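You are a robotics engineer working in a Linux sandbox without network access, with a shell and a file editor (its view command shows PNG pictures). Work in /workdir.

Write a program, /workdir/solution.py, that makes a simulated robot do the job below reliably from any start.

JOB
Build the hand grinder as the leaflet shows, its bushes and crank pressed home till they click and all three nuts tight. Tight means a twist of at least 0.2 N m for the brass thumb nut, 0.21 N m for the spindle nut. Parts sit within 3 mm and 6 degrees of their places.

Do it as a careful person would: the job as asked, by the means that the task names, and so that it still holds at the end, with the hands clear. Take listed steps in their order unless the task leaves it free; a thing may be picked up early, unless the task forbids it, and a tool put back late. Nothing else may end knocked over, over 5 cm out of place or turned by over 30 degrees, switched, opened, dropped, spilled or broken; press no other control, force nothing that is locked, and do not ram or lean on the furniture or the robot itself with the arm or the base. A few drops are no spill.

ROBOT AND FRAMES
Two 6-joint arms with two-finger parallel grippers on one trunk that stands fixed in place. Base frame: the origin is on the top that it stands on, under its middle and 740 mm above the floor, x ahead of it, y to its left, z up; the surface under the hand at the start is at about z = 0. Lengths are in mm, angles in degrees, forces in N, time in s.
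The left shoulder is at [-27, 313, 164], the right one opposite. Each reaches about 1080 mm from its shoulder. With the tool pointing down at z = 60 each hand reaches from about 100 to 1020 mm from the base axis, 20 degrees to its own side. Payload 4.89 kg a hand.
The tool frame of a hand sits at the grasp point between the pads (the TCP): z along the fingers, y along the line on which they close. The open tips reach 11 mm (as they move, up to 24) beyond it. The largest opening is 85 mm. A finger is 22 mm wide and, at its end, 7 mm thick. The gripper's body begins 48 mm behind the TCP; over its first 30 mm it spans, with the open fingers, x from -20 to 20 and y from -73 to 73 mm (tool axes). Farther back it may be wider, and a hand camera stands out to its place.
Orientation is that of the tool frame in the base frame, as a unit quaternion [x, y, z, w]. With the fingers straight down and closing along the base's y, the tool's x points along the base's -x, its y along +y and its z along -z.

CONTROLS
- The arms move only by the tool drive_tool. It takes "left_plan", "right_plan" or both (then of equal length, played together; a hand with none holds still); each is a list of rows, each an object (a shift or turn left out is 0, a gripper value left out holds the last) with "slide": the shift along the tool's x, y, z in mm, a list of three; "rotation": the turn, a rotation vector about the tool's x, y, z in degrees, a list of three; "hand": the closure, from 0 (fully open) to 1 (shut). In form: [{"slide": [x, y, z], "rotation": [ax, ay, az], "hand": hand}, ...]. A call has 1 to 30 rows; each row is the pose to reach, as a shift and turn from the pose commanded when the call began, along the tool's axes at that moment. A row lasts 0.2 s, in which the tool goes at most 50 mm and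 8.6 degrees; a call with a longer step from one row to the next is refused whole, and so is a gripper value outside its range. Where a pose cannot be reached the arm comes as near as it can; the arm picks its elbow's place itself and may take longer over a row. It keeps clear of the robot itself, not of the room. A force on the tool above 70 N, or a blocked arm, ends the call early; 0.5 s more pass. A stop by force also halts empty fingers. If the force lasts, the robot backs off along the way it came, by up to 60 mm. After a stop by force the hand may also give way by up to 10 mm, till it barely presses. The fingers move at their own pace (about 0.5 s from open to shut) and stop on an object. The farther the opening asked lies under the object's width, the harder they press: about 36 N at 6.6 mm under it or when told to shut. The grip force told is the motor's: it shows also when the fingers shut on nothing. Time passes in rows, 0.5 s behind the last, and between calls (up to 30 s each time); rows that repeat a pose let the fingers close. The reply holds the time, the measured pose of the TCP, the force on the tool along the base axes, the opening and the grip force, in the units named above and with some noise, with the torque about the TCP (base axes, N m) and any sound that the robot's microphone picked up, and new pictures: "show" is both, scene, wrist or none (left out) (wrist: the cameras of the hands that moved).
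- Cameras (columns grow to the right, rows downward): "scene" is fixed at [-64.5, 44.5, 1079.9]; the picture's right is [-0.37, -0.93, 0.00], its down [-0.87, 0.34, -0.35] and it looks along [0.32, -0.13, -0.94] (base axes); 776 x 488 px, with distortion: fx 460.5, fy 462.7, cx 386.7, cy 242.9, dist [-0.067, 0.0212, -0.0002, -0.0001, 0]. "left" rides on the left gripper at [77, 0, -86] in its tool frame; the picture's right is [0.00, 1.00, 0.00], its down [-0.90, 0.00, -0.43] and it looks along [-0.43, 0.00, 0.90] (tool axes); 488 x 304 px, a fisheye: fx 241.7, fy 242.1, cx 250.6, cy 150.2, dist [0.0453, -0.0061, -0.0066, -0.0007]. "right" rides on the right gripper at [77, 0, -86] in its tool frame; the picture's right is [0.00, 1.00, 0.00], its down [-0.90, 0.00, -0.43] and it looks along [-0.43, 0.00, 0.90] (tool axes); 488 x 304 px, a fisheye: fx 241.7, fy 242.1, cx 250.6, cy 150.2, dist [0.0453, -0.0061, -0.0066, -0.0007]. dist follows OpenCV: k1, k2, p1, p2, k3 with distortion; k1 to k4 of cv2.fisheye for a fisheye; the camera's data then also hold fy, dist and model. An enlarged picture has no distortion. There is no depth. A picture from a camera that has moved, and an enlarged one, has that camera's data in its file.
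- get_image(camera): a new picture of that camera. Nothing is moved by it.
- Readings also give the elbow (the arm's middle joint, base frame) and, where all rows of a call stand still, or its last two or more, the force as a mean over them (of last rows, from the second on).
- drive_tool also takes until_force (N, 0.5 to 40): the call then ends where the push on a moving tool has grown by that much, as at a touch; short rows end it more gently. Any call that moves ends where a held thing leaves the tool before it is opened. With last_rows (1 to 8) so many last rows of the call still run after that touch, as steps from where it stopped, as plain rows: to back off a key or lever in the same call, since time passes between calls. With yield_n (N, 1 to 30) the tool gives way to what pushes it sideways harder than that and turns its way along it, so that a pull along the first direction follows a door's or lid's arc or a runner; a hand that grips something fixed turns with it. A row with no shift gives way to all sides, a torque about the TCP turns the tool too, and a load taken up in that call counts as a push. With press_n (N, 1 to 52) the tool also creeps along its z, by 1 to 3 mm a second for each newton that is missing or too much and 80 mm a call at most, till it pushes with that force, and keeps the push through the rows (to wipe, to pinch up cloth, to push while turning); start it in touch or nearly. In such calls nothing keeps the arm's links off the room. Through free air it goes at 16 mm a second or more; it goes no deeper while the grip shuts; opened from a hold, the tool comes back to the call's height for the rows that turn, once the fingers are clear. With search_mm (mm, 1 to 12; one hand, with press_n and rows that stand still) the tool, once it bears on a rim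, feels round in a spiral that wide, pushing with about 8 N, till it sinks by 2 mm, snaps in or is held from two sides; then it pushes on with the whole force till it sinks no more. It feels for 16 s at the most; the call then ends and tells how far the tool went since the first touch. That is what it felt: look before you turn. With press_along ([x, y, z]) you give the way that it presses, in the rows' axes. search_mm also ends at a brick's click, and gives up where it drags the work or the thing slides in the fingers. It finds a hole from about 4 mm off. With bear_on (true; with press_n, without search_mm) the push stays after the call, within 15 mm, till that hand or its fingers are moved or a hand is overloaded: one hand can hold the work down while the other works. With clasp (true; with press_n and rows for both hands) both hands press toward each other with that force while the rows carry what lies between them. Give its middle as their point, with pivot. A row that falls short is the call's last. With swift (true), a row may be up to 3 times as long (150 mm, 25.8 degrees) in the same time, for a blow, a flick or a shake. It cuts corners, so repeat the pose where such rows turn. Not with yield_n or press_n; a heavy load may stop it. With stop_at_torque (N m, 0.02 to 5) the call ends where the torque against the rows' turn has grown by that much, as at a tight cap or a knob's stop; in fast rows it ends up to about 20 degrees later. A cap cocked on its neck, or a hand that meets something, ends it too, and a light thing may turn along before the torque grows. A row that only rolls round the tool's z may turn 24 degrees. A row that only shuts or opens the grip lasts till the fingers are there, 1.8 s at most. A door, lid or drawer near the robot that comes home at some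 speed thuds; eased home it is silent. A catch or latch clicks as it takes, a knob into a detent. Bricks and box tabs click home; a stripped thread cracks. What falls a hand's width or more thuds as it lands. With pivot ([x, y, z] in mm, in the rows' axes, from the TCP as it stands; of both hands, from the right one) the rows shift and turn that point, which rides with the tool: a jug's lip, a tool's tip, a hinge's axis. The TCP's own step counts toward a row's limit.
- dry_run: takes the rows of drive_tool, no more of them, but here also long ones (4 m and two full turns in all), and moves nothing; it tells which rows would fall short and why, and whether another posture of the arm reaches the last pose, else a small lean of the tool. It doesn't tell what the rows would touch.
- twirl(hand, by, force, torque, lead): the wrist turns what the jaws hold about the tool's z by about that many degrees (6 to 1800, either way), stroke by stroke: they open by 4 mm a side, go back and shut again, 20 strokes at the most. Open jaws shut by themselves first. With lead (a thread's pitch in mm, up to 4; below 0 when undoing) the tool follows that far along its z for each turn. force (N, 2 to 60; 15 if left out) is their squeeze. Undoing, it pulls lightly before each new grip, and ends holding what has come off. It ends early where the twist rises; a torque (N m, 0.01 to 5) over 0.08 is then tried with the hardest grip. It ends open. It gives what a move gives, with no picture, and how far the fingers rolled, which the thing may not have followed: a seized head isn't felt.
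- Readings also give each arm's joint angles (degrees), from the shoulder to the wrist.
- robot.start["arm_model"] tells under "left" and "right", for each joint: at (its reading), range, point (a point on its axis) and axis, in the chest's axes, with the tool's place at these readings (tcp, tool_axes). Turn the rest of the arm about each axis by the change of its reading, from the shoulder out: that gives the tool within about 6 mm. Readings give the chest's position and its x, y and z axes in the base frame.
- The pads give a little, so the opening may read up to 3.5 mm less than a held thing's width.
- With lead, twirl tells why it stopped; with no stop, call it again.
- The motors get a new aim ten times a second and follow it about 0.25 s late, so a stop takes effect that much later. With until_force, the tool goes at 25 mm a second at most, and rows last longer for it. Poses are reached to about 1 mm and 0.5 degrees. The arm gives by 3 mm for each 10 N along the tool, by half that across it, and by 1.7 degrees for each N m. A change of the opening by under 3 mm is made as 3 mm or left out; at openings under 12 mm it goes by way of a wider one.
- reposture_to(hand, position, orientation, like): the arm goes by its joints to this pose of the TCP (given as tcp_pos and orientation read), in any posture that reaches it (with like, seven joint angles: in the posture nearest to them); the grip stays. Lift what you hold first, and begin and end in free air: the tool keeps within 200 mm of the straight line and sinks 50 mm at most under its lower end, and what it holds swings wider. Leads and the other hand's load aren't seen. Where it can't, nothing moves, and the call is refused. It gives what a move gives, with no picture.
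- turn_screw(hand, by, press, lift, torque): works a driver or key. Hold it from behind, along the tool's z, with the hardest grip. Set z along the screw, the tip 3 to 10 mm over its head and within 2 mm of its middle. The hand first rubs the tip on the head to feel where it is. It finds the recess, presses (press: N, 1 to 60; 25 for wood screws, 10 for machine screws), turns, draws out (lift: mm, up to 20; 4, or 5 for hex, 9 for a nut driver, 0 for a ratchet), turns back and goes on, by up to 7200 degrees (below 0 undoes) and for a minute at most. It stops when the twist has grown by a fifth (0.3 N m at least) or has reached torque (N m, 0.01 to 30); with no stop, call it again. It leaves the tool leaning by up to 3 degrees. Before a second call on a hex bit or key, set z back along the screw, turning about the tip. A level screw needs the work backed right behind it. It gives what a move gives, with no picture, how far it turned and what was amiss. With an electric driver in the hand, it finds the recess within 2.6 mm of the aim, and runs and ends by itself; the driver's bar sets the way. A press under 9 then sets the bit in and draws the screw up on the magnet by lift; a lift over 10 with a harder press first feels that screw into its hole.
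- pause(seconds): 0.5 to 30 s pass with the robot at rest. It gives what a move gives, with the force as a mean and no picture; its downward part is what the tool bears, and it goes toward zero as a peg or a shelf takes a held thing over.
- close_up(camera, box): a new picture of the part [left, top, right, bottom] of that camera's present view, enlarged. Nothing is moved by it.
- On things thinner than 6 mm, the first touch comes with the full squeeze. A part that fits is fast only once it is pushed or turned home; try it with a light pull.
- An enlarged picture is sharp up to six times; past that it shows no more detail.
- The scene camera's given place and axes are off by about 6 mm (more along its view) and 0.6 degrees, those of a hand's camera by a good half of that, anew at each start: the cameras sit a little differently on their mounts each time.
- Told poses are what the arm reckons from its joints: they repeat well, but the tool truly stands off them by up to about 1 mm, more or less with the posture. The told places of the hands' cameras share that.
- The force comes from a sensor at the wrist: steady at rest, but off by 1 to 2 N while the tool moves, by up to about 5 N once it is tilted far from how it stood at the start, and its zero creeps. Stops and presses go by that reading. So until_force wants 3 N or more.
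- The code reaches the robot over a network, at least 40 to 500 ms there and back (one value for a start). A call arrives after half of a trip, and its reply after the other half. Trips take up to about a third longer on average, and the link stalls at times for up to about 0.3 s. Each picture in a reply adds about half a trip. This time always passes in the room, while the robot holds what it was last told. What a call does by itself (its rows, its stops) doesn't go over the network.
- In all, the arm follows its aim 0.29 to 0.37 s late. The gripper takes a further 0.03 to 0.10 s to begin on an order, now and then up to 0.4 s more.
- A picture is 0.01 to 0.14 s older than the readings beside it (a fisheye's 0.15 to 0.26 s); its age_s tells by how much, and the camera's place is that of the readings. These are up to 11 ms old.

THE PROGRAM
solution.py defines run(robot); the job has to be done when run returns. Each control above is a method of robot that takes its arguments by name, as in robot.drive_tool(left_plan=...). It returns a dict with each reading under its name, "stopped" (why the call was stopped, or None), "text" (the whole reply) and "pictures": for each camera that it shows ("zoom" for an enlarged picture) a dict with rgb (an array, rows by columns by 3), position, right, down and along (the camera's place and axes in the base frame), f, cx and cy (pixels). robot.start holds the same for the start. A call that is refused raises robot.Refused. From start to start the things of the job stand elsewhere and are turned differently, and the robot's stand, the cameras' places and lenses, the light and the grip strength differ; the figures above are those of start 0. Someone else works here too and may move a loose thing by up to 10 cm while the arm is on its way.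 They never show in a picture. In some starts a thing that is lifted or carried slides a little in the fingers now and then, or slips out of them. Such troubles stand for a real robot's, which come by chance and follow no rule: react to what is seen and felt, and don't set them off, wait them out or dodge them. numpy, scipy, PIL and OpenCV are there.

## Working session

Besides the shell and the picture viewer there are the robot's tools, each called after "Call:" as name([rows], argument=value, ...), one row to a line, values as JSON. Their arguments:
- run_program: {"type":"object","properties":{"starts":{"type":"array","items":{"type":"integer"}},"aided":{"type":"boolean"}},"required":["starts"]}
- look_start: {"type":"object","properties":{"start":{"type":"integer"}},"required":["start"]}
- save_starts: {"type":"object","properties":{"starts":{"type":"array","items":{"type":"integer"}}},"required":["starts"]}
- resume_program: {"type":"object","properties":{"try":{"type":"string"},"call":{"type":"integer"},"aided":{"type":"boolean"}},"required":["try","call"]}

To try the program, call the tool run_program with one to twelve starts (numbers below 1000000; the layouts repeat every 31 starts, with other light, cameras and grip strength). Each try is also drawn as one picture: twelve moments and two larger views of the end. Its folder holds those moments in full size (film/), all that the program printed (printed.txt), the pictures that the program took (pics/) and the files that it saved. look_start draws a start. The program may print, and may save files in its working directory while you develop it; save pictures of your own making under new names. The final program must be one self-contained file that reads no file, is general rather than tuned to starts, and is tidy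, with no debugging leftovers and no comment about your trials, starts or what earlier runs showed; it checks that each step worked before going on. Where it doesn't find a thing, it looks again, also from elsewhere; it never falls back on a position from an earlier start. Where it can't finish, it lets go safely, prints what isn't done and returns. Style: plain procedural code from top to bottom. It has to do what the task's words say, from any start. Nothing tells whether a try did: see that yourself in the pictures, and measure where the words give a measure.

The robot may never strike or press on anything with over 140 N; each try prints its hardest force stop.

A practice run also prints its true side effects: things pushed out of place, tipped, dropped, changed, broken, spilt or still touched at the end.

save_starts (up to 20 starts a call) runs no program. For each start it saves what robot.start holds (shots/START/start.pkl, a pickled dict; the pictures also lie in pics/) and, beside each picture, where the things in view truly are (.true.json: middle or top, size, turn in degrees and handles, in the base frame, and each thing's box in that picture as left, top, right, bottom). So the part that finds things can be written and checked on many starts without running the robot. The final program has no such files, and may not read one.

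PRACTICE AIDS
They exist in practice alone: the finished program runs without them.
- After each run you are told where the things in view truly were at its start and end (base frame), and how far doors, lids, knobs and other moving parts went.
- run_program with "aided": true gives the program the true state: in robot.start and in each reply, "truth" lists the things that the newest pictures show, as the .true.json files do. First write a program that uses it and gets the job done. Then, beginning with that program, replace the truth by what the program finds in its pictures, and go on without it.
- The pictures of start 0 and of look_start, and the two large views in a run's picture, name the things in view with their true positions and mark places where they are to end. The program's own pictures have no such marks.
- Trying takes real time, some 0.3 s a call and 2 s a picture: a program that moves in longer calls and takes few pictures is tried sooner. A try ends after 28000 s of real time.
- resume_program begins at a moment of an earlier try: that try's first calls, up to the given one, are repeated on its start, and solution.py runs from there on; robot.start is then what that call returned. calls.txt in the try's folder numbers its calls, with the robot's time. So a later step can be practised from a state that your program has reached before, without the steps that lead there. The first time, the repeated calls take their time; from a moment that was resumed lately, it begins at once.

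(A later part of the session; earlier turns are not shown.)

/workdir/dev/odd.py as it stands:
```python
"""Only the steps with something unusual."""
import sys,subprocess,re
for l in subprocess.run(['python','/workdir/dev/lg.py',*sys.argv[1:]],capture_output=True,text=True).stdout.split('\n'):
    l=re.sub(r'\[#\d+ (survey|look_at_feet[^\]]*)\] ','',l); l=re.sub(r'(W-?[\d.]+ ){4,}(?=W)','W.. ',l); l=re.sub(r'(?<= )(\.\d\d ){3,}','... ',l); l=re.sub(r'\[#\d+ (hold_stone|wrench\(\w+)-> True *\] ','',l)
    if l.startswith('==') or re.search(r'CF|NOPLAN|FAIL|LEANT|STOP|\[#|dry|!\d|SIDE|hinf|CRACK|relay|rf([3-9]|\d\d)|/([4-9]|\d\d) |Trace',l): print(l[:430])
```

Call:
run_program(starts=[124,125,126,127,130,132,133,135,137,140,141,142], aided=true)

```text
start 124: the program ran to its end; ended at 2172 s after 894 calls; force stops 0; side effects: none; picture: runs/048_start124/film.png
truly, at the start (base frame, mm): grinder bed middle [183.0, -56.0, 49.0], turned -39.0 degrees; drive gear middle [493.0, 325.0, 46.0], turned -108.0 degrees; double gear middle [424.0, 228.0, 31.0], turned 98.0 degrees; pinion spindle middle [138.0, 141.0, 56.0], turned -151.0 degrees; spacer pillar middle [369.0, -212.0, 50.0], turned -95.0 degrees; spacer pillar middle [364.0, -267.0, 50.0], turned -95.0 degrees; bridge bar middle [401.0, -52.0, 5.0], turned -83.0 degrees; steel flange middle [95.0, -240.0, 4.0], turned 23.0 degrees; small grindstone middle [201.0, -385.0, 8.0], turned 163.0 degrees; steel flange middle [166.0, -491.0, 4.0], turned 168.0 degrees; tool rest middle [573.0, -434.0, 42.0], turned -68.0 degrees; bronze bush middle [193.0, 125.0, 11.0], turned -21.0 degrees; bronze bush middle [232.0, 198.0, 11.0], turned 125.0 degrees; bronze bush middle [215.0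, 286.0, 11.0], turned -158.0 degrees; brass thumb nut middle [250.0, -218.0, 7.0], turned -86.0 degrees; brass thumb nut middle [439.0, -410.0, 7.0], turned 80.0 degrees
truly, at the end (base frame, mm): grinder bed middle [181.0, -61.0, 49.0], turned -41.0 degrees; drive gear middle [152.0, -25.0, 66.0], turned -40.0 degrees; double gear middle [188.0, -55.0, 54.0], turned -89.0 degrees; pinion spindle middle [222.0, -85.0, 76.0], turned -10.0 degrees; bridge bar middle [187.0, -54.0, 76.0], turned -40.0 degrees; small grindstone middle [222.0, -84.0, 99.0], turned -122.0 degrees; steel flange middle [222.0, -84.0, 111.0], turned 18.0 degrees; tool rest middle [194.0, -118.0, 57.0], turned -41.0 degrees; brass thumb nut middle [257.0, -114.0, 88.0], turned -113.0 degrees; brass thumb nut middle [117.0, 5.0, 88.0], turned 125.0 degrees; spindle nut middle [222.0, -85.0, 122.0], turned -80.0 degrees; hand crank middle [137.0, -12.0, 126.0], turned -40.0 degrees; battery cell middle [325.0, -815.0, 26.0], turned 90.0 degrees; battery cell middle [325.0, -870.0, 26.0], turned 90.0 degrees; gear block middle [350.0, 220.0, 12.0], turned -90.0 degrees; battery cell middle [385.0, -815.0, 26.0], turned 90.0 degrees
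bed belief shifted [-28. -65.   0.]
todo 0 robot 2172s real 2705s cpu 354s pics 157

start 125: the program ran to its end; ended at 1902 s after 774 calls; force stops 0; side effects: none; picture: runs/048_start125/film.png
truly, at the start (base frame, mm): grinder bed middle [168.0, -128.0, 49.0], turned 19.0 degrees; drive gear middle [231.0, 67.0, 46.0], turned -4.0 degrees; double gear middle [324.0, 101.0, 34.0], turned -78.0 degrees; pinion spindle middle [234.0, -248.0, 56.0], turned -130.0 degrees; spacer pillar middle [448.0, -298.0, 50.0], turned -90.0 degrees; spacer pillar middle [448.0, -353.0, 50.0], turned -90.0 degrees; bridge bar middle [420.0, -150.0, 5.0], turned -90.0 degrees; steel flange middle [353.0, -104.0, 4.0], turned 52.0 degrees; small grindstone middle [270.0, -457.0, 8.0], turned -4.0 degrees; steel flange middle [327.0, -345.0, 4.0], turned 63.0 degrees; tool rest middle [263.0, -632.0, 42.0], turned -115.0 degrees; bronze bush middle [202.0, -8.0, 11.0], turned 133.0 degrees; bronze bush middle [286.0, 231.0, 11.0], turned -69.0 degrees; bronze bush middle [488.0, 200.0, 11.0], turned 138.0 degrees; brass thumb nut middle [542.0, -413.0, 7.0], turned 25.0 degrees; brass thumb nut middle [341.0, -427.0, 7.0], turned 163.0 degrees
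truly, at the end (base frame, mm): grinder bed middle [168.0, -128.0, 49.0], turned 19.0 degrees; drive gear middle [121.0, -135.0, 66.0], turned 13.0 degrees; double gear middle [165.0, -119.0, 54.0], turned 63.0 degrees; pinion spindle middle [208.0, -105.0, 76.0], turned 43.0 degrees; spacer pillar middle [77.0, -149.0, 43.0], turned -26.0 degrees; spacer pillar middle [252.0, -90.0, 43.0], turned -42.0 degrees; bridge bar middle [165.0, -119.0, 76.0], turned -161.0 degrees; steel flange middle [208.0, -105.0, 87.0], turned -148.0 degrees; small grindstone middle [208.0, -105.0, 99.0], turned -129.0 degrees; steel flange middle [208.0, -105.0, 111.0], turned -77.0 degrees; tool rest middle [223.0, -147.0, 57.0], turned 19.0 degrees; brass thumb nut middle [78.0, -149.0, 88.0], turned -52.0 degrees; brass thumb nut middle [252.0, -90.0, 88.0], turned 120.0 degrees; spindle nut middle [208.0, -105.0, 122.0], turned -82.0 degrees; hand crank middle [103.0, -141.0, 126.0], turned 18.0 degrees; gear block middle [400.0, 120.0, 12.0], turned -90.0 degrees
bed belief shifted [-19.  55.   0.]
todo 0 robot 1902s real 2497s cpu 360s pics 143

start 126: the program ran to its end; ended at 1849 s after 751 calls; force stops 0; side effects: none; picture: runs/048_start126/film.png
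truly, at the start (base frame, mm): grinder bed middle [312.0, -564.0, 49.0], turned -87.0 degrees; drive gear middle [393.0, -376.0, 46.0], turned 65.0 degrees; double gear middle [188.0, -303.0, 34.0], turned -67.0 degrees; pinion spindle middle [214.0, -588.0, 56.0], turned 91.0 degrees; spacer pillar middle [435.0, -747.0, 50.0], turned -89.0 degrees; spacer pillar middle [436.0, -802.0, 50.0], turned -89.0 degrees; bridge bar middle [442.0, -596.0, 5.0], turned 112.0 degrees; steel flange middle [342.0, -723.0, 4.0], turned -161.0 degrees; small grindstone middle [314.0, -890.0, 8.0], turned -178.0 degrees; steel flange middle [130.0, -661.0, 4.0], turned -29.0 degrees; tool rest middle [327.0, -1045.0, 42.0], turned -123.0 degrees; bronze bush middle [453.0, -282.0, 11.0], turned 79.0 degrees; bronze bush middle [134.0, -142.0, 11.0], turned 121.0 degrees; bronze bush middle [135.0, -542.0, 11.0], turned 66.0 degrees; brass thumb nut middle [246.0, -719.0, 7.0], turned -97.0 degrees; brass thumb nut middle [310.0, -808.0, 7.0], turned 63.0 degrees
truly, at the end (base frame, mm): grinder bed middle [311.0, -564.0, 49.0], turned -87.0 degrees; drive gear middle [318.0, -518.0, 66.0], turned -42.0 degrees; double gear middle [320.0, -564.0, 54.0], turned 45.0 degrees; pinion spindle middle [322.0, -610.0, 76.0], turned -59.0 degrees; spacer pillar middle [325.0, -655.0, 43.0], turned -73.0 degrees; spacer pillar middle [315.0, -472.0, 43.0], turned -70.0 degrees; bridge bar middle [320.0, -563.0, 76.0], turned 93.0 degrees; steel flange middle [322.0, -610.0, 87.0], turned -29.0 degrees; small grindstone middle [322.0, -610.0, 99.0], turned -17.0 degrees; steel flange middle [322.0, -610.0, 111.0], turned -168.0 degrees; tool rest middle [279.0, -612.0, 57.0], turned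 -87.0 degrees; bronze bush middle [320.0, -564.0, 27.0], turned 22.0 degrees; bronze bush middle [318.0, -518.0, 27.0], turned 19.0 degrees; bronze bush middle [322.0, -610.0, 27.0], turned 54.0 degrees; brass thumb nut middle [325.0, -656.0, 88.0], turned -98.0 degrees; brass thumb nut middle [315.0, -472.0, 88.0], turned 64.0 degrees
todo 0 robot 1849s real 2370s cpu 267s pics 138

start 127: the program ran to its end; ended at 2587 s after 1103 calls; force stops 0; side effects: none; picture: runs/048_start127/film.png
truly, at the start (base frame, mm): grinder bed middle [287.0, -31.0, 49.0], turned 70.0 degrees; drive gear middle [352.0, 363.0, 46.0], turned 75.0 degrees; double gear middle [90.0, 204.0, 34.0], turned 27.0 degrees; pinion spindle middle [208.0, 165.0, 56.0], turned 167.0 degrees; spacer pillar middle [465.0, -233.0, 50.0], turned -93.0 degrees; spacer pillar middle [462.0, -288.0, 50.0], turned -93.0 degrees; bridge bar middle [456.0, -70.0, 5.0], turned -86.0 degrees; steel flange middle [349.0, -210.0, 4.0], turned 46.0 degrees; small grindstone middle [341.0, -385.0, 8.0], turned -3.0 degrees; steel flange middle [247.0, -313.0, 4.0], turned 72.0 degrees; tool rest middle [420.0, -517.0, 42.0], turned -168.0 degrees; bronze bush middle [547.0, 224.0, 11.0], turned -51.0 degrees; bronze bush middle [187.0, 294.0, 11.0], turned 169.0 degrees; bronze bush middle [134.0, 46.0, 11.0], turned 98.0 degrees; brass thumb nut middle [92.0, -31.0, 7.0], turned -119.0 degrees; brass thumb nut middle [275.0, -237.0, 7.0], turned 67.0 degrees
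truly, at the end (base frame, mm): grinder bed middle [291.0, -31.0, 49.0], turned 67.0 degrees; drive gear middle [265.0, -70.0, 66.0], turned -72.0 degrees; double gear middle [283.0, -27.0, 54.0], turned 54.0 degrees; pinion spindle middle [302.0, 15.0, 76.0], turned -13.0 degrees; spacer pillar middle [320.0, 57.0, 43.0], turned -47.0 degrees; spacer pillar middle [246.0, -112.0, 43.0], turned -41.0 degrees; bridge bar middle [283.0, -28.0, 76.0], turned -114.0 degrees; small grindstone middle [302.0, 14.0, 99.0], turned -44.0 degrees; steel flange middle [302.0, 14.0, 111.0], turned -14.0 degrees; tool rest middle [342.0, -3.0, 57.0], turned -114.0 degrees; brass thumb nut middle [320.0, 57.0, 88.0], turned -126.0 degrees; brass thumb nut middle [247.0, -112.0, 88.0], turned 53.0 degrees; spindle nut middle [302.0, 15.0, 122.0], turned -64.0 degrees; hand crank middle [257.0, -88.0, 126.0], turned 65.0 degrees; peg block middle [459.0, -333.0, 18.0], turned -93.0 degrees; gear block middle [399.0, 253.0, 12.0], turned -97.0 degrees
bed belief shifted [-54.  43.   0.]
DROP bush(303.2,41.3,111.3 t2.9 y-19)s0.93
todo 0 robot 2587s real 3136s cpu 357s pics 178

start 130: the program ran to its end; ended at 2014 s after 876 calls; force stops 0; side effects: none; picture: runs/048_start130/film.png
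truly, at the start (base frame, mm): grinder bed middle [317.0, 72.0, 49.0], turned -83.0 degrees; drive gear middle [547.0, 346.0, 46.0], turned 144.0 degrees; double gear middle [337.0, 446.0, 31.0], turned -143.0 degrees; pinion spindle middle [214.0, -36.0, 56.0], turned 150.0 degrees; spacer pillar middle [430.0, -170.0, 50.0], turned -90.0 degrees; spacer pillar middle [430.0, -225.0, 50.0], turned -90.0 degrees; bridge bar middle [429.0, 70.0, 5.0], turned -91.0 degrees; steel flange middle [198.0, 162.0, 4.0], turned -143.0 degrees; small grindstone middle [201.0, -105.0, 8.0], turned 91.0 degrees; steel flange middle [577.0, -217.0, 4.0], turned -111.0 degrees; tool rest middle [320.0, -368.0, 42.0], turned 149.0 degrees; bronze bush middle [178.0, 245.0, 11.0], turned -117.0 degrees; bronze bush middle [236.0, 250.0, 11.0], turned -97.0 degrees; bronze bush middle [280.0, 317.0, 11.0], turned 83.0 degrees; brass thumb nut middle [217.0, -232.0, 7.0], turned -110.0 degrees; brass thumb nut middle [135.0, -291.0, 7.0], turned -143.0 degrees
truly, at the end (base frame, mm): grinder bed middle [316.0, 73.0, 49.0], turned -82.0 degrees; drive gear middle [319.0, 120.0, 66.0], turned 85.0 degrees; double gear middle [325.0, 74.0, 54.0], turned 28.0 degrees; pinion spindle middle [331.0, 28.0, 76.0], turned 21.0 degrees; spacer pillar middle [337.0, -18.0, 43.0], turned -94.0 degrees; bridge bar middle [325.0, 74.0, 76.0], turned -82.0 degrees; steel flange middle [331.0, 28.0, 87.0], turned 41.0 degrees; small grindstone middle [331.0, 28.0, 99.0], turned -27.0 degrees; steel flange middle [331.0, 28.0, 111.0], turned 104.0 degrees; tool rest middle [287.0, 22.0, 57.0], turned 97.0 degrees; brass thumb nut middle [337.0, -17.0, 88.0], turned -119.0 degrees; brass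 thumb nut middle [313.0, 165.0, 88.0], turned -99.0 degrees; spindle nut middle [331.0, 28.0, 122.0], turned -4.0 degrees; hand crank middle [317.0, 139.0, 126.0], turned -84.0 degrees; regulator knob middle [255.0, 795.0, 10.0], turned -90.0 degrees; peg block middle [430.0, -270.0, 18.0], turned -90.0 degrees
DROP bush(235.3,249.7,23.5 t0.1 y-0)s0.80
todo 0 robot 2014s real 2589s cpu 337s pics 148

start 132: the program ran to its end; ended at 2259 s after 920 calls; force stops 0; side effects: none; picture: runs/048_start132/film.png
truly, at the start (base frame, mm): grinder bed middle [257.0, -15.0, 49.0], turned -13.0 degrees; drive gear middle [539.0, 340.0, 46.0], turned -54.0 degrees; double gear middle [291.0, 293.0, 34.0], turned 83.0 degrees; pinion spindle middle [308.0, 191.0, 56.0], turned 35.0 degrees; spacer pillar middle [378.0, -168.0, 50.0], turned -92.0 degrees; spacer pillar middle [375.0, -223.0, 50.0], turned -92.0 degrees; bridge bar middle [442.0, 44.0, 5.0], turned -82.0 degrees; steel flange middle [132.0, 154.0, 4.0], turned 174.0 degrees; small grindstone middle [268.0, -399.0, 8.0], turned 34.0 degrees; steel flange middle [494.0, -321.0, 4.0], turned -144.0 degrees; tool rest middle [128.0, -125.0, 42.0], turned 179.0 degrees; bronze bush middle [152.0, 97.0, 11.0], turned 18.0 degrees; bronze bush middle [162.0, 274.0, 11.0], turned -35.0 degrees; bronze bush middle [315.0, 425.0, 11.0], turned -24.0 degrees; brass thumb nut middle [227.0, 93.0, 7.0], turned -117.0 degrees; brass thumb nut middle [72.0, -162.0, 7.0], turned 72.0 degrees
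truly, at the end (base frame, mm): grinder bed middle [257.0, -14.0, 49.0], turned -13.0 degrees; drive gear middle [214.0, 6.0, 66.0], turned -169.0 degrees; double gear middle [260.0, -5.0, 54.0], turned -64.0 degrees; pinion spindle middle [304.0, -15.0, 76.0], turned -132.0 degrees; spacer pillar middle [349.0, -26.0, 43.0], turned -161.0 degrees; spacer pillar middle [170.0, 16.0, 43.0], turned -31.0 degrees; bridge bar middle [260.0, -5.0, 76.0], turned -13.0 degrees; small grindstone middle [304.0, -16.0, 99.0], turned -114.0 degrees; steel flange middle [304.0, -15.0, 111.0], turned 97.0 degrees; tool rest middle [294.0, -58.0, 57.0], turned 167.0 degrees; brass thumb nut middle [349.0, -26.0, 88.0], turned -128.0 degrees; brass thumb nut middle [170.0, 16.0, 88.0], turned 114.0 degrees; spindle nut middle [304.0, -15.0, 122.0], turned -26.0 degrees; hand crank middle [196.0, 10.0, 126.0], turned -14.0 degrees; gear block middle [400.0, 320.0, 12.0], turned -90.0 degrees; peg block middle [374.0, -268.0, 18.0], turned -92.0 degrees
todo 0 robot 2259s real 2784s cpu 311s pics 138

start 133: the program ran to its end; ended at 2173 s after 887 calls; force stops 0; side effects: none; picture: runs/048_start133/film.png
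truly, at the start (base frame, mm): grinder bed middle [282.0, -39.0, 49.0], turned -96.0 degrees; double gear middle [289.0, 392.0, 34.0], turned 170.0 degrees; pinion spindle middle [365.0, 461.0, 56.0], turned -93.0 degrees; spacer pillar middle [430.0, -170.0, 50.0], turned -91.0 degrees; spacer pillar middle [429.0, -225.0, 50.0], turned -91.0 degrees; bridge bar middle [393.0, 28.0, 5.0], turned 85.0 degrees; steel flange middle [251.0, -370.0, 4.0], turned 158.0 degrees; small grindstone middle [293.0, -474.0, 8.0], turned -140.0 degrees; steel flange middle [224.0, -232.0, 4.0], turned 84.0 degrees; tool rest middle [259.0, -301.0, 42.0], turned 177.0 degrees; bronze bush middle [258.0, 280.0, 11.0], turned -51.0 degrees; bronze bush middle [253.0, 213.0, 11.0], turned -40.0 degrees; bronze bush middle [284.0, 151.0, 11.0], turned -94.0 degrees; brass thumb nut middle [175.0, 70.0, 7.0], turned -73.0 degrees; brass thumb nut middle [622.0, -272.0, 7.0], turned 114.0 degrees; spindle nut middle [533.0, -451.0, 8.0], turned -59.0 degrees
truly, at the end (base frame, mm): grinder bed middle [282.0, -39.0, 49.0], turned -96.0 degrees; drive gear middle [295.0, 6.0, 66.0], turned -169.0 degrees; double gear middle [291.0, -40.0, 54.0], turned 126.0 degrees; pinion spindle middle [286.0, -85.0, 76.0], turned 9.0 degrees; spacer pillar middle [281.0, -131.0, 43.0], turned -121.0 degrees; spacer pillar middle [300.0, 52.0, 43.0], turned -54.0 degrees; bridge bar middle [291.0, -40.0, 76.0], turned 84.0 degrees; steel flange middle [286.0, -86.0, 111.0], turned 153.0 degrees; small grindstone middle [285.0, -85.0, 99.0], turned 169.0 degrees; tool rest middle [242.0, -81.0, 57.0], turned -96.0 degrees; bronze bush middle [296.0, 6.0, 27.0], turned -70.0 degrees; brass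 thumb nut middle [281.0, -131.0, 88.0], turned -109.0 degrees; brass thumb nut middle [300.0, 52.0, 88.0], turned 133.0 degrees; spindle nut middle [286.0, -85.0, 122.0], turned 119.0 degrees; hand crank middle [298.0, 25.0, 126.0], turned -98.0 degrees; gear block middle [400.0, 270.0, 12.0], turned -90.0 degrees
todo 0 robot 2173s real 2823s cpu 327s pics 144

start 135: the program ran to its end; ended at 2636 s after 1001 calls; force stops 0; side effects: none; picture: runs/048_start135/film.png
truly, at the start (base frame, mm): grinder bed middle [187.0, 93.0, 49.0], turned -86.0 degrees; drive gear middle [218.0, 419.0, 46.0], turned -123.0 degrees; double gear middle [519.0, 334.0, 34.0], turned 172.0 degrees; pinion spindle middle [307.0, 242.0, 56.0], turned 105.0 degrees; spacer pillar middle [446.0, -146.0, 50.0], turned -87.0 degrees; spacer pillar middle [449.0, -201.0, 50.0], turned -87.0 degrees; bridge bar middle [458.0, 74.0, 5.0], turned -81.0 degrees; steel flange middle [532.0, -212.0, 4.0], turned 61.0 degrees; small grindstone middle [351.0, -275.0, 8.0], turned 146.0 degrees; steel flange middle [648.0, -269.0, 4.0], turned 10.0 degrees; tool rest middle [289.0, -390.0, 42.0], turned 152.0 degrees; bronze bush middle [542.0, 462.0, 11.0], turned 67.0 degrees; bronze bush middle [229.0, 325.0, 11.0], turned 77.0 degrees; bronze bush middle [309.0, 359.0, 11.0], turned 18.0 degrees; brass thumb nut middle [187.0, -92.0, 7.0], turned 149.0 degrees; brass thumb nut middle [293.0, 102.0, 7.0], turned -46.0 degrees
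truly, at the end (base frame, mm): grinder bed middle [186.0, 93.0, 49.0], turned -86.0 degrees; drive gear middle [192.0, 139.0, 66.0], turned 128.0 degrees; double gear middle [196.0, 93.0, 54.0], turned 173.0 degrees; pinion spindle middle [198.0, 47.0, 76.0], turned 11.0 degrees; spacer pillar middle [201.0, 2.0, 43.0], turned -52.0 degrees; bridge bar middle [195.0, 93.0, 76.0], turned -87.0 degrees; steel flange middle [198.0, 48.0, 87.0], turned 88.0 degrees; small grindstone middle [198.0, 48.0, 99.0], turned 157.0 degrees; steel flange middle [198.0, 48.0, 111.0], turned 20.0 degrees; tool rest middle [154.0, 45.0, 57.0], turned 93.0 degrees; brass thumb nut middle [189.0, 185.0, 88.0], turned 137.0 degrees; brass thumb nut middle [201.0, 2.0, 88.0], turned -133.0 degrees; spindle nut middle [198.0, 47.0, 122.0], turned -170.0 degrees; hand crank middle [191.0, 159.0, 126.0], turned -86.0 degrees; peg block middle [452.0, -246.0, 18.0], turned -87.0 degrees
bed belief shifted [-70. -15.   0.]
DROP bush(301.6,26.0,34.8 t82.2 y-152)s0.95
DROP bush(205.3,117.6,54.3 t0.2 y-53)s0.88
DROP double gear(353.3,235.3,41.0 t0.4 y-31)s0.91
todo 0 robot 2636s real 3006s cpu 414s pics 184

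start 137: the program ran to its end; ended at 2439 s after 883 calls; force stops 0; side effects: none; picture: runs/048_start137/film.png
truly, at the start (base frame, mm): grinder bed middle [193.0, -187.0, 49.0], turned -100.0 degrees; drive gear middle [200.0, 99.0, 46.0], turned 42.0 degrees; double gear middle [340.0, 412.0, 31.0], turned 138.0 degrees; pinion spindle middle [158.0, 177.0, 12.0], turned 56.0 degrees; spacer pillar middle [462.0, -226.0, 50.0], turned -98.0 degrees; spacer pillar middle [454.0, -280.0, 50.0], turned -98.0 degrees; bridge bar middle [395.0, 14.0, 5.0], turned 120.0 degrees; steel flange middle [301.0, -497.0, 4.0], turned -42.0 degrees; small grindstone middle [337.0, -394.0, 8.0], turned -67.0 degrees; steel flange middle [628.0, -415.0, 4.0], turned -71.0 degrees; tool rest middle [473.0, -508.0, 42.0], turned -18.0 degrees; bronze bush middle [233.0, 274.0, 11.0], turned -87.0 degrees; bronze bush middle [295.0, -60.0, 11.0], turned -77.0 degrees; bronze bush middle [435.0, 255.0, 11.0], turned 83.0 degrees; brass thumb nut middle [440.0, -162.0, 7.0], turned -136.0 degrees; brass thumb nut middle [352.0, -282.0, 7.0], turned 8.0 degrees
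truly, at the end (base frame, mm): grinder bed middle [220.0, -165.0, 49.0], turned -83.0 degrees; drive gear middle [224.0, -119.0, 66.0], turned -105.0 degrees; double gear middle [230.0, -165.0, 54.0], turned -82.0 degrees; pinion spindle middle [235.0, -210.0, 76.0], turned -38.0 degrees; spacer pillar middle [219.0, -73.0, 43.0], turned -121.0 degrees; bridge bar middle [230.0, -165.0, 76.0], turned 97.0 degrees; small grindstone middle [235.0, -210.0, 99.0], turned 109.0 degrees; steel flange middle [235.0, -210.0, 111.0], turned 59.0 degrees; tool rest middle [191.0, -216.0, 57.0], turned 97.0 degrees; brass thumb nut middle [219.0, -73.0, 88.0], turned -149.0 degrees; brass thumb nut middle [240.0, -256.0, 88.0], turned 8.0 degrees; spindle nut middle [235.0, -210.0, 122.0], turned -108.0 degrees; hand crank middle [222.0, -100.0, 126.0], turned -83.0 degrees; gear block middle [358.0, 256.0, 12.0], turned -94.0 degrees
todo 0 robot 2438s real 2759s cpu 365s pics 173

start 140: the program ran to its end; ended at 3235 s after 1276 calls; force stops 0; side effects: none; picture: runs/048_start140/film.png
truly, at the start (base frame, mm): grinder bed middle [299.0, 35.0, 49.0], turned -102.0 degrees; drive gear middle [379.0, 495.0, 46.0], turned 83.0 degrees; double gear middle [575.0, 410.0, 34.0], turned -117.0 degrees; pinion spindle middle [337.0, 274.0, 56.0], turned -88.0 degrees; spacer pillar middle [447.0, -173.0, 50.0], turned -91.0 degrees; spacer pillar middle [446.0, -228.0, 50.0], turned -91.0 degrees; bridge bar middle [424.0, 74.0, 5.0], turned 98.0 degrees; steel flange middle [182.0, -183.0, 4.0], turned -49.0 degrees; small grindstone middle [272.0, -315.0, 8.0], turned -142.0 degrees; steel flange middle [171.0, 134.0, 4.0], turned -91.0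 degrees; tool rest middle [300.0, -218.0, 42.0], turned -32.0 degrees; bronze bush middle [247.0, 319.0, 11.0], turned -161.0 degrees; bronze bush middle [89.0, 101.0, 11.0], turned -117.0 degrees; bronze bush middle [152.0, 278.0, 11.0], turned 119.0 degrees; brass thumb nut middle [252.0, 243.0, 7.0], turned -34.0 degrees; spindle nut middle [254.0, -122.0, 8.0], turned -13.0 degrees
truly, at the end (base frame, mm): grinder bed middle [298.0, 35.0, 49.0], turned -102.0 degrees; drive gear middle [316.0, 78.0, 66.0], turned -83.0 degrees; double gear middle [307.0, 33.0, 54.0], turned -116.0 degrees; pinion spindle middle [297.0, -12.0, 76.0], turned 54.0 degrees; spacer pillar middle [287.0, -57.0, 43.0], turned -119.0 degrees; spacer pillar middle [326.0, 123.0, 43.0], turned -43.0 degrees; bridge bar middle [307.0, 33.0, 76.0], turned 78.0 degrees; steel flange middle [297.0, -13.0, 111.0], turned -159.0 degrees; small grindstone middle [297.0, -13.0, 99.0], turned 79.0 degrees; tool rest middle [254.0, -3.0, 57.0], turned -102.0 degrees; brass thumb nut middle [288.0, -57.0, 88.0], turned -83.0 degrees; brass thumb nut middle [326.0, 123.0, 88.0], turned 62.0 degrees; spindle nut middle [297.0, -12.0, 122.0], turned 128.0 degrees; hand crank middle [321.0, 97.0, 126.0], turned -104.0 degrees; gear block middle [400.0, 320.0, 12.0], turned -90.0 degrees; peg block middle [445.0, -273.0, 18.0], turned -91.0 degrees
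todo 0 robot 3235s real 3643s cpu 320s pics 153

start 141: the program ran to its end; ended at 2416 s after 1182 calls; force stops 0; side effects: none; picture: runs/048_start141/film.png
truly, at the start (base frame, mm): grinder bed middle [304.0, -36.0, 49.0], turned -89.0 degrees; drive gear middle [320.0, 248.0, 46.0], turned -156.0 degrees; double gear middle [197.0, 154.0, 34.0], turned -101.0 degrees; pinion spindle middle [206.0, 335.0, 56.0], turned -75.0 degrees; spacer pillar middle [438.0, -252.0, 50.0], turned -92.0 degrees; spacer pillar middle [436.0, -307.0, 50.0], turned -92.0 degrees; bridge bar middle [420.0, -44.0, 5.0], turned -102.0 degrees; steel flange middle [572.0, -260.0, 4.0], turned 166.0 degrees; small grindstone middle [384.0, -553.0, 8.0], turned 54.0 degrees; steel flange middle [207.0, -156.0, 4.0], turned -173.0 degrees; tool rest middle [172.0, -315.0, 42.0], turned -133.0 degrees; bronze bush middle [207.0, 20.0, 11.0], turned 9.0 degrees; bronze bush middle [286.0, 384.0, 11.0], turned 156.0 degrees; bronze bush middle [108.0, 41.0, 11.0], turned 21.0 degrees; brass thumb nut middle [290.0, -238.0, 7.0], turned -146.0 degrees; brass thumb nut middle [272.0, -510.0, 7.0], turned -64.0 degrees
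truly, at the end (base frame, mm): grinder bed middle [304.0, -36.0, 49.0], turned -89.0 degrees; drive gear middle [312.0, 10.0, 66.0], turned 117.0 degrees; double gear middle [313.0, -36.0, 54.0], turned -41.0 degrees; pinion spindle middle [314.0, -82.0, 76.0], turned -175.0 degrees; spacer pillar middle [314.0, -128.0, 43.0], turned -120.0 degrees; spacer pillar middle [311.0, 56.0, 43.0], turned -46.0 degrees; bridge bar middle [312.0, -36.0, 76.0], turned -89.0 degrees; steel flange middle [313.0, -82.0, 111.0], turned 97.0 degrees; small grindstone middle [313.0, -82.0, 99.0], turned 121.0 degrees; tool rest middle [270.0, -83.0, 57.0], turned -89.0 degrees; brass thumb nut middle [315.0, -128.0, 88.0], turned -145.0 degrees; brass thumb nut middle [311.0, 56.0, 88.0], turned -1.0 degrees; spindle nut middle [314.0, -82.0, 122.0], turned 170.0 degrees; hand crank middle [312.0, 29.0, 126.0], turned -90.0 degrees; peg block middle [435.0, -352.0, 18.0], turned -92.0 degrees; gear block middle [379.0, 212.0, 12.0], turned -90.0 degrees
todo 0 robot 2416s real 3038s cpu 427s pics 238

start 142: the program ran to its end; ended at 2112 s after 907 calls; force stops 0; side effects: none; picture: runs/048_start142/film.png
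truly, at the start (base frame, mm): grinder bed middle [271.0, -25.0, 49.0], turned -74.0 degrees; drive gear middle [250.0, 379.0, 46.0], turned 32.0 degrees; double gear middle [410.0, 22.0, 34.0], turned -3.0 degrees; pinion spindle middle [314.0, 137.0, 56.0], turned 7.0 degrees; spacer pillar middle [451.0, -247.0, 50.0], turned -93.0 degrees; spacer pillar middle [448.0, -302.0, 50.0], turned -93.0 degrees; bridge bar middle [97.0, -220.0, 5.0], turned 116.0 degrees; steel flange middle [553.0, -333.0, 4.0], turned -74.0 degrees; small grindstone middle [281.0, -223.0, 8.0], turned -128.0 degrees; steel flange middle [258.0, -395.0, 4.0], turned -78.0 degrees; tool rest middle [284.0, -467.0, 42.0], turned -14.0 degrees; bronze bush middle [206.0, -190.0, 11.0], turned -126.0 degrees; bronze bush middle [302.0, 279.0, 11.0], turned 107.0 degrees; bronze bush middle [121.0, 103.0, 11.0], turned 15.0 degrees; brass thumb nut middle [412.0, -139.0, 7.0], turned 15.0 degrees; brass thumb nut middle [385.0, -58.0, 7.0], turned -34.0 degrees
truly, at the end (base frame, mm): grinder bed middle [269.0, -26.0, 49.0], turned -75.0 degrees; drive gear middle [266.0, 21.0, 66.0], turned 131.0 degrees; double gear middle [278.0, -23.0, 54.0], turned -155.0 degrees; pinion spindle middle [290.0, -67.0, 76.0], turned 130.0 degrees; spacer pillar middle [302.0, -112.0, 43.0], turned -93.0 degrees; spacer pillar middle [254.0, 66.0, 43.0], turned -48.0 degrees; bridge bar middle [278.0, -23.0, 76.0], turned 105.0 degrees; steel flange middle [290.0, -67.0, 111.0], turned 108.0 degrees; small grindstone middle [290.0, -67.0, 99.0], turned 55.0 degrees; tool rest middle [247.0, -79.0, 57.0], turned 105.0 degrees; brass thumb nut middle [254.0, 65.0, 88.0], turned 14.0 degrees; brass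 thumb nut middle [302.0, -112.0, 88.0], turned -70.0 degrees; spindle nut middle [290.0, -67.0, 122.0], turned 95.0 degrees; hand crank middle [261.0, 40.0, 126.0], turned -76.0 degrees; peg block middle [445.0, -347.0, 18.0], turned -92.0 degrees; gear block middle [400.0, 220.0, 12.0], turned -90.0 degrees
todo 0 robot 2112s real 2795s cpu 353s pics 165
```

```bash
cd /workdir; python dev/odd.py 048_start{124,125,126,127,130,132,133,135,137,140,141,142} | cut -c1-380
```

```text
== 048_start124
#94 150s bush : .87 CT.94 Lc71 ... [#114 seek_bed()] ... SIDE rf7/24 s15.0 w s-2.6 ... h17.92 ... hinf ... hinf [#159 sits(left bush(222.2,-82.5,11.7 t4.3 y-9)s0.94 (46.0,0.0,15.0 t0.0 y30) 15.80) -> False] ... CT.88/t103.0 NOPLAN NOPLAN Rc75p104 Rc75p104(relay) .72 [#182 set_down(right 32 [48])] rf2/1 s-2.3 ... CT.96/t75.5 Lc165p50 ... SIDE rf0/0 s1.7 ... h1.58 snap 
#641 1472s stone : dry !1 .91 CT.83 Rc83p25 dry .92 dry dry !1 !1 .69 rf1/0 s-0.6 ... h0.18 
#678 1542s flange : .82 CT.84 Rc141p38 ... SIDE rf0/0 s-0.1 ... h0.11 
#836 2060s crank : ... CT.74 Rc53 dry [#850 can_carry(crank(354.2,-380.9,22.1 t0.0 y-95)s0.74 plan[right c53 w18 b40 pitch0 tool(350.7,-420.7,80.5 t180.0 ] TAKEFAIL#850 ... CT.77 Lc62 .68 .78 rf0/0 s1.5 ... h1.54 snap 
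== 048_start125
!1 
#85 135s bush : .85 CT.91 Rc72 ... [#107 seek_bed()] ... SIDE rf1/1 s1.7 ... h2.53 snap 
#469 988s thumb nut : .93 CT.93 Rc62 dry dry dry dry dry [#487 can_carry(thumb nut(542.4,-413.5,0.1 t0.0 y0)s0.93 plan[right c62 w26.6 b32 pitch0 tool(542.4,-413.5,28.1 t180] TAKEFAIL#487 .93 CT.93 Rc80 .90 .85 rf0/0 s7.6 ... h7.43 ... h7.43 T T T! ... h-0.20 
== 048_start126
#79 128s bush : dry dry !1 .81 !1 CT.93 Rc117p25 .85 .83 rf0/1 s2.0 ... h4.54 snap 
#212 359s double gear : ... CT.89 Rc49p12 .82 .77 rf4/1 s11.0 w w ... h1.14 
#243 410s pillar : .75 CT.74 Rc42 .78 .76 rf3/1 s-2.1 ... h-1.32 
#272 461s pillar : .83 CT.73 Rc46 .84 .78 rf3/1 s-2.1 ... h-1.42 
#360 618s thumb nut : .89 CT.92 Rc50 .85 .73 rf0/0 s7.3 ... h7.29 ... h7.10 T T T W.. W0.01 [#450 wrench(rig-> False] ... h-0.55 ... h-0.54 T! ... h-0.60 
#678 1702s tool rest : ... CT.58 Rc46 .86 .78 rf3/1 s-1.9 ... h0.81 
#708 1754s crank : ... CF.12 <crank 440.9,-909.8,-0.0 #715> ... CF.44 <crank 437.0,-941.1,26.8 #721> ... CT.70 Rc59 .68 .74 rf0/1 s1.2 ... h-0.63 snap 
== 048_start127
#91 156s bush : .87 CT.93 Lc71 ... [#111 seek_bed()] .79 STOP#122(['stopped in row 22 (left hand): the held thing left the tool; the commanded pose is now t) [#122 insert RAISED Slipped] [#122 DROP bush(303.2,41.3,111.3 t2.9 y-19)s0.93 low 111 from bed 71] [#126 restock([304, 41, 122] 130 [bush])] [#139 recover -> None [('bronze bush', [258.0, 127.0, 11.0], 180)]] .81 CT.92/t18
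#318 569s bush : ... CT.21 Rc80 .05 TAKEFAIL#332 .88 CT.83 Lc72 .88 .86 rf0/1 s2.0 ... h2.21 snap 
#370 668s bush : ... CF0.98/t81.8 <bush 137.5,262.8,7.0 #376> [#376 restock([187, 294, 11] 130)] .86 CT.90 Rc79 .83 .79 rf0/1 s13.2 .78 .88 SIDE rf0/0 s1.8 ... h1.93 snap 
#671 1375s thumb nut : .89 CT.94 Rc53 .91 .78 rf0/1 s7.5 ... h7.02 ... h7.45 T T T W.. W-0.01 [#762 wrench(rig-> False] ... h-0.20 ... h0.19 T W.. W0.31 ... h0.56 
== 048_start130
#95 149s bush : .86 CT.80 Rc76 .86 STOP#116(['stopped in row 4 (right hand): the held thing left the tool; the commanded pose is now t) [#116 DROP bush(235.3,249.7,23.5 t0.1 y-0)s0.80 low 23 from bed 198] [#120 restock([235, 250, 34] 130 [bush])] [#131 recover -> None [('double gear', [337.0, 446.0, 31.0], 33)]] .85 CT.65 Rc76 .86 .83 rf0/1 s1.9 ... h2.41 snap 
#208 366s bush : dry .86 !1 CT.90 Rc79 .85 .85 rf0/1 s1.8 ... h2.49 snap 
#277 471s double gear : ... CT.85/t31.9 Lc62p25 .45 TAKEFAIL#292 ... CT.93/t31.9 Lc83p25 .68 .86 rf2/1 s-1.0 ... h-0.30 
#498 1017s thumb nut : .85 CT.93 Lc58 .86 .80 rf1/0 s7.7 ... h7.07 ... h6.89 T T T W.. W0.03 [#595 wrench(lef-> False] ... h0.70 ... h-0.61 T! ... h-0.60 
== 048_start132
#382 633s thumb nut : .90 CT.92 Lc50 .90 .75 rf0/0 s7.0 ... h7.31 ... h7.83 T T T W.. W0.06 [#600 wrench(lef-> False] ... h-0.29 ... h0.19 T T! ... h0.48 
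== 048_start133
#265 480s pillar : .85 CT.73 Rc41 .90 .79 rf3/1 s-2.0 ... h-1.15 
#298 543s pillar : .88 CT.73 Rc41 .92 .82 rf2/1 s79.8 w w w w .83 .79 SIDE rf2/2 s0.0 ... h-1.14 
#458 1017s thumb nut : .90 CT.94 Rc55 .87 .78 rf1/1 s7.6 ... h7.12 ... h7.39 T T T T W.. W0.23 [#558 wrench(rig-> False] ... h-0.19 ... h-0.25 T! ... h0.28 
#639 1554s flange : .75 CT.78 Rc115p25 dry [#650 can_carry(flange(250.8,-370.5,0.1 t0.0 y-0)s0.78 plan[right c115 w34 b32 pitch25 tool(252.8,-372.5,27.1 t155.0] TAKEFAIL#650 .77 CT.85 Lc162p25 .88 .78 rf0/0 s-0.2 ... h-0.20 
== 048_start135
dry !1 dry dry !1 !1 .86 CT.75 Lc47p12 Lc47p12(relay) dry [#114 can_carry(drive gear(217.6,418.5,0.2 t0.0 y-0)s0.75 plan[left c47 w14 b56 pitch12 tool(225.6,416.0,77.4 t168.0] TAKEFAIL#114 .89 CT.78 Lc68p12 Lc68p12(relay) .88 [#134 set_down(left 56 [48])] rf0/1 s-0.4 [#144 clear_shoulders() -> True  cpu19] 
#192 396s bush : .87 CT.90 Lc86p12 ... [#216 seek_bed()] .75 [#227 bring(left [24] 24 26) -> None] [#227 insert -> None  cpu7] [#227 set_down(left 24 [48])] rf29/14 s1.4 ... CT.95/t75.3 Rc170p76 .77 STOP#262(['stopped in row 18 (right hand): the held thing left the tool; the commanded pose is now ) [#262 insert RAISED Slipped] [#262 DROP bush(301.6,26.0,34.8 t82.2 y-152)s0.95 l
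#317 679s bush : .85 CT.88 Lc79p12 .88 STOP#341(['stopped in row 16 (left hand): the held thing left the tool; the commanded pose is now t) [#341 insert RAISED Slipped] [#341 DROP bush(205.3,117.6,54.3 t0.2 y-53)s0.88 low 54 from bed 25] [#345 restock([205, 118, 65] 130 [bush])] [#355 recover -> None []] ... CT.85 Lc87p12 .92 .87 rf0/1 s2.2 ... h2.33 snap 
#454 941s double gear : ... CT.91 Lc33 .78 STOP#473(['stopped in row 10 (left hand): the held thing left the tool; the commanded pose is now t) [#473 insert RAISED Slipped] [#473 DROP double gear(353.3,235.3,41.0 t0.4 y-31)s0.91 low 41 from bed 212] [#477 restock([353, 235, 75] 130 [double gear])] [#484 recover -> None [('double gear', [388.0, 243.0, 55.0], 32)]] ... CT.93/t32.
#613 1271s bridge : .84 CT.85 Lc48 .93 .90 rf0/0 s3.9 w w w w .91 .78 SIDE rf4/0 s-0.4 ... h-0.60 
#662 1366s thumb nut : .90 !1 CT.93 Lc52 .91 .78 rf0/0 s7.3 ... h7.67 ... h7.74 T T T! ... h-0.21 
== 048_start137
dry !1 .78 [#97 shift_bed() -> True bed(229.0,-161.7,0.0 t0.0 y-82)s0.91] 
#268 575s pinion : ... CT.69/t98.0 Rc165p76 ... SIDE rf1/0 s-0.1 ... h-0.37 
#377 833s pillar : [#377 restock([231, -164, 0] 900 [pillar])] .88 CT.78 Rc41 .90 .82 rf1/0 s0.2 ... h0.06 
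== 048_start140
#165 325s bush : .87 CT.92 Lc82p12 .88 .84 rf0/0 s13.4 .85 .85 SIDE rf0/0 s1.7 ... h5.00 snap 
#412 783s thumb nut : .88 CT.93 Rc55 .86 .79 rf0/1 s7.3 ... h6.89 ... h7.23 T T T W.. W0.12 [#679 wrench(rig-> False] ... h0.30 ... h0.17 T! ... h-0.72 
#695 1594s thumb nut : .86 CT.84 Lc74p12 .10 TAKEFAIL#715 ... CF0.90/t90.6 <thumb nut 106.3,-296.0,13.9 #725> [#725 restock([123, -313, 7] 130)] dry !1 !1 .87 CT.93 Rc72p12 .90 .83 rf0/1 s7.5 ... h8.02 ... h6.88 T T T T W.. W-0.06 [#905 wrench(rig-> False] ... h-0.87 ... h-0.96 T T W.. W0.26 [#969 wrench(rig-> False] ... h-0.64 ... h-0.75 T! ... h-0.66 
#1057 2655s flange : dry .79 !1 CT.75 Lc70 .90 .80 rf1/0 s0.1 ... h-0.25 
== 048_start141
.80 CT.72 Rc62p12 Rc62p12(relay) .90 [#107 set_down(right 32 [48])] rf1/0 s-1.4 ... CT.53 Lc42p12 Lc42p12(relay) .71 [#139 set_down(left 64 [48])] rf0/0 s0.3 [#148 clear_shoulders() -> True  cpu24] 
#287 497s bush : .85 CT.69 Lc80p12 .87 .85 rf0/1 s14.0 .83 .87 SIDE rf1/0 s1.4 ... h3.07 snap 
#369 619s double gear : ... CT.85 Lc30 .21 TAKEFAIL#385 ... CF.76/t143.2 <double gear 172.7,219.7,47.7 #392> .78 CT.76 [#392 restock([196, 154, 34] 130)] Rc36 .80 .80 rf1/1 s0.0 ... h-0.30 
#426 716s pillar : .82 CT.63 Rc41 .91 .83 rf3/1 s-1.4 ... h-1.37 
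#454 764s pillar : [#454 restock([314, -36, 0] 900 [pillar])] .81 CT.72 Rc40 .92 .87 rf1/0 s0.2 ... h0.70 
#597 1001s bridge : .90 CT.86 Rc49 .93 .68 rf0/0 s26.9 w w w w .69 .53 SIDE rf0/0 s26.3 w w w w .69 .46 SIDE rf1/0 s27.3 w w w w .69 .70 SIDE rf0/1 s26.3 w w w w [#683 insert -> None  cpu6] [#683 set_down(right 32 [])] [#683 bring(right [] 32 30) -> None] [#683 set_down(right 32 [(420.8,-44.2,-0.0 t0.0 y78)])] rf0/0 s-2.3 .95 CT.86 Lc50 .93 .84 rf0/0 s-0.0 ... h-0.34 
#847 1703s stone : .92 CT.81 Rc36 .95 dry .73 !2 rf0/0 s-0.0 ... h0.40 
#1008 2134s tool rest : ... CF.55/t84.2 <tool rest 683.9,-484.3,5.5 #1016> ... CF.55/t83.3 <tool rest 681.2,-482.6,6.0 #1016> [#1016 restock([312, -36, 0] 900 [tool rest])] .84 CT.73 Lc40 .85 .76 rf1/0 s-0.1 ... h0.83 
== 048_start142
dry .89 !1 CT.73 Lc42p12 Lc42p12(relay) .90 [#109 set_down(left 56 [48])] rf0/0 s-0.1 [#118 clear_shoulders() -> True  cpu10] 
#307 488s double gear : .83 CT.90 Lc33 .19 TAKEFAIL#321 ... CF.36/t109.5 <double gear 411.9,-53.4,43.7 #328> [#328 restock([410, 22, 34] 130)] ... CT.90/t31.9 Rc57p12 .83 .83 rf0/0 s10.3 w ... h0.31 
#497 801s thumb nut : .88 CT.93 Rc54 .89 .84 rf0/1 s7.7 ... h6.84 ... h6.99 T T T T W.. W0.06 [#592 wrench(rig-> False] ... h-0.57 ... h-0.75 T! ... h-0.39 
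```

```bash
cd /workdir; show(){ awk -v a=$2 -v b=$3 '{n=substr($1,2)+0} n>=a && n<=b' runs/$1/log.txt | grep -E 'twirl|stroke|wrench|height_over' | sed -e "s/'hand': '[a-z]*', //; s/'force': 28, 'torque': 0.4, 'lead': 1.25//" | cut -c1-420; }; show 048_start126 360 475 | awk '/stroke/{k++; if(k>3 && k%4) next} {print}'; echo; show 048_start127 671 860 | awk '/stroke/{k++; if(k>2 && k%5) next} {print}'
```

```text
[360 618s]   height_over(right bridge(320.7,-563.5,70.4 t0.1 y93)s0.83 (0.0,0.0,70.6 t0.0 y180)) -> -0.77 true[321.0, -563.0, 76.0] tilt0 yaw93.0 z[71.0, 81.0]  
[388 661s]   height_over(right thumb nut(325.2,-655.5,88.1 t0.3 y33)s0.92 (92.0,0.0,80.8 t0.0 y120)) -> 7.29 true[325.0, -656.0, 95.0] tilt0 yaw-63.0 z[88.0, 102.0]  
[393 665s]   height_over(right thumb nut(325.1,-655.6,88.0 t0.1 y33)s0.92 (92.0,0.0,80.8 t0.0 y120)) -> 7.10 true[325.0, -656.0, 95.0] tilt0 yaw-63.0 z[88.0, 102.0]  
[396 733s]    twirl right {'by': 1800.0, } p=[324.9, -655.1, 116.7] F=[0.1, 0.4, 0.1] T=[-0.07, 0.0, -0.01] gap=40.5 ['fingers rolled: 1040.0', 'strokes: 7'] 
[398 795s]    twirl right {'by': 1700.488471617908, } p=[325.4, -655.8, 112.9] F=[0.7, 0.3, 0.0] T=[-0.05, 0.08, -0.03] gap=39.3 ['fingers rolled: 900.0', 'strokes: 6'] 
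[400 859s]    twirl right {'by': 606.0884716179089, } p=[324.8, -655.6, 110.5] F=[0.6, 0.1, -0.2] T=[-0.03, 0.08, -0.02] gap=39.3 ['fingers rolled: 545.0', 'strokes: 7'] 
[400 859s]   twirl_down(right 110.80) -> False   
[403 865s]    drive_tool right {'stroke': 1} p=[324.9, -655.5, 110.6] F=[0.2, 0.1, 0.2] T=[-0.11, 0.12, 0.05] gap=26.0 [] 
[419 899s]    drive_tool right {'stroke': 1} p=[324.6, -655.4, 110.8] F=[0.6, 1.5, -0.1] T=[-0.19, 0.15, 0.07] gap=26.0 [] 
[435 932s]    drive_tool right {'stroke': 1} p=[324.4, -655.7, 111.0] F=[0.2, 0.4, -0.4] T=[0.07, -0.05, -0.02] gap=26.4 [] 
[450 962s]   wrench(right (324.8,-655.6,110.5 t179.7 y161) 34.60 110.80) -> False [('grinder bed', [311.0, -564.0, 49.0], -87.0), ('pinion spindle', [323.0, -610.0, 76.0], 128.0), ('small grindstone', [314.0, -890.0, 8.0], -178.0)]  
[454 966s]    height_over(right thumb nut(325.0,-655.5,87.8 t0.1 y33)s0.92 (92.0,0.0,80.8 t0.0 y120)) -> -0.55 true[325.0, -656.0, 88.0] tilt0 yaw-97.0 z[81.0, 95.0]  
[459 970s]   height_over(right thumb nut(324.6,-655.9,80.2 t0.1 y33)s0.92 (92.0,0.0,80.8 t0.0 y120)) -> -0.54 true[325.0, -656.0, 88.0] tilt0 yaw-97.0 z[81.0, 95.0]  
[462 1015s]    twirl right {'by': 548.4884716179081, } p=[324.4, -655.9, 111.6] F=[0.8, 0.6, -0.5] T=[-0.09, 0.09, -0.03] gap=40.5 ['fingers rolled: 428.0', 'strokes: 5', 'stopped: the twist at the wrist rose to the torque asked for'] 
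[462 1015s]   twirl_down(right 110.80) -> True   
[466 1018s]    height_over(right thumb nut(324.4,-655.8,80.1 t0.1 y33)s0.92 (92.0,0.0,80.8 t0.0 y120)) -> -0.60 true[325.0, -656.0, 88.0] tilt0 yaw-99.0 z[81.0, 95.0]  

[671 1375s]    height_over(right thumb nut(320.5,56.8,87.8 t0.1 y22)s0.93 (92.0,0.0,80.8 t0.0 y-45)) -> -0.31 true[320.0, 57.0, 88.0] tilt0 yaw-126.0 z[81.0, 95.0]  
[700 1425s]   height_over(right thumb nut(248.0,-112.0,88.4 t0.1 y22)s0.94 (-92.0,0.0,80.8 t0.0 y-45)) -> 7.02 true[248.0, -112.0, 95.0] tilt0 yaw89.0 z[88.0, 102.0]  
[705 1431s]   height_over(right thumb nut(247.8,-112.2,87.9 t0.1 y22)s0.94 (-92.0,0.0,80.8 t0.0 y-45)) -> 7.45 true[248.0, -112.0, 95.0] tilt0 yaw89.0 z[88.0, 102.0]  
[708 1501s]    twirl right {'by': 1800.0, } p=[247.5, -112.2, 115.9] F=[-0.1, 1.0, -0.1] T=[-0.13, -0.02, 0.04] gap=40.3 ['fingers rolled: 1050.0', 'strokes: 7'] 
[710 1564s]    twirl right {'by': 1470.088471617909, } p=[247.4, -112.3, 111.9] F=[0.3, 0.8, -0.1] T=[-0.12, 0.03, 0.04] gap=40.3 ['fingers rolled: 900.0', 'strokes: 6'] 
[712 1616s]   twirl_down(right 110.80) -> False   
[719 1631s]    drive_tool right {'stroke': 1} p=[247.4, -112.3, 110.5] F=[-0.4, 0.7, -0.5] T=[0.0, -0.03, 0.14] gap=25.9 [] 
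[739 1676s]    drive_tool right {'stroke': 1} p=[247.6, -112.9, 110.3] F=[-1.3, -1.2, 0.8] T=[-0.01, -0.01, 0.06] gap=26.5 [] 
[759 1720s]    drive_tool right {'stroke': 1} p=[247.2, -112.6, 110.4] F=[-0.2, -0.3, 1.1] T=[-0.11, 0.16, -0.01] gap=26.5 [] 
[762 1724s]   wrench(right (247.5,-112.1,110.7 t179.7 y164) 34.60 110.80) -> False [('grinder bed', [292.0, -31.0, 49.0], 67.0), ('pinion spindle', [302.0, 15.0, 76.0], 99.0), ('small grindstone', [341.0, -385.0, 8.0], -3.0)]  
[766 1727s]    height_over(right thumb nut(247.8,-112.0,88.3 t0.1 y22)s0.94 (-92.0,0.0,80.8 t0.0 y-45)) -> -0.20 true[247.0, -112.0, 88.0] tilt0 yaw57.0 z[81.0, 95.0]  
[771 1733s]   height_over(right thumb nut(247.1,-112.1,80.6 t0.1 y21)s0.94 (-92.0,0.0,80.8 t0.0 y-45)) -> 0.19 true[247.0, -112.0, 88.0] tilt0 yaw57.0 z[81.0, 95.0]  
[774 1800s]   twirl_down(right 110.80) -> False   
[789 1832s]    drive_tool right {'stroke': 1} p=[246.9, -112.0, 112.8] F=[0.7, 0.1, -0.3] T=[0.08, 0.21, 0.2] gap=26.8 [] 
[807 1869s]   wrench(right (247.0,-112.1,113.1 t179.5 y-91) 34.60 110.80) -> True [('grinder bed', [291.0, -31.0, 49.0], 67.0), ('pinion spindle', [302.0, 15.0, 76.0], 99.0), ('small grindstone', [341.0, -385.0, 8.0], -3.0)]  
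[811 1873s]    height_over(right thumb nut(246.9,-112.3,80.9 t0.1 y21)s0.94 (-92.0,0.0,80.8 t0.0 y-45)) -> 0.56 true[247.0, -112.0, 88.0] tilt0 yaw53.0 z[81.0, 95.0]  
[840 1927s]   height_over(right flange(302.1,14.6,83.2 t0.1 y36)s0.84 (46.0,0.0,83.0 t0.0 y-30)) -> 0.64 true[302.0, 15.0, 87.0] tilt0 yaw97.0 z[83.0, 91.0]  
```

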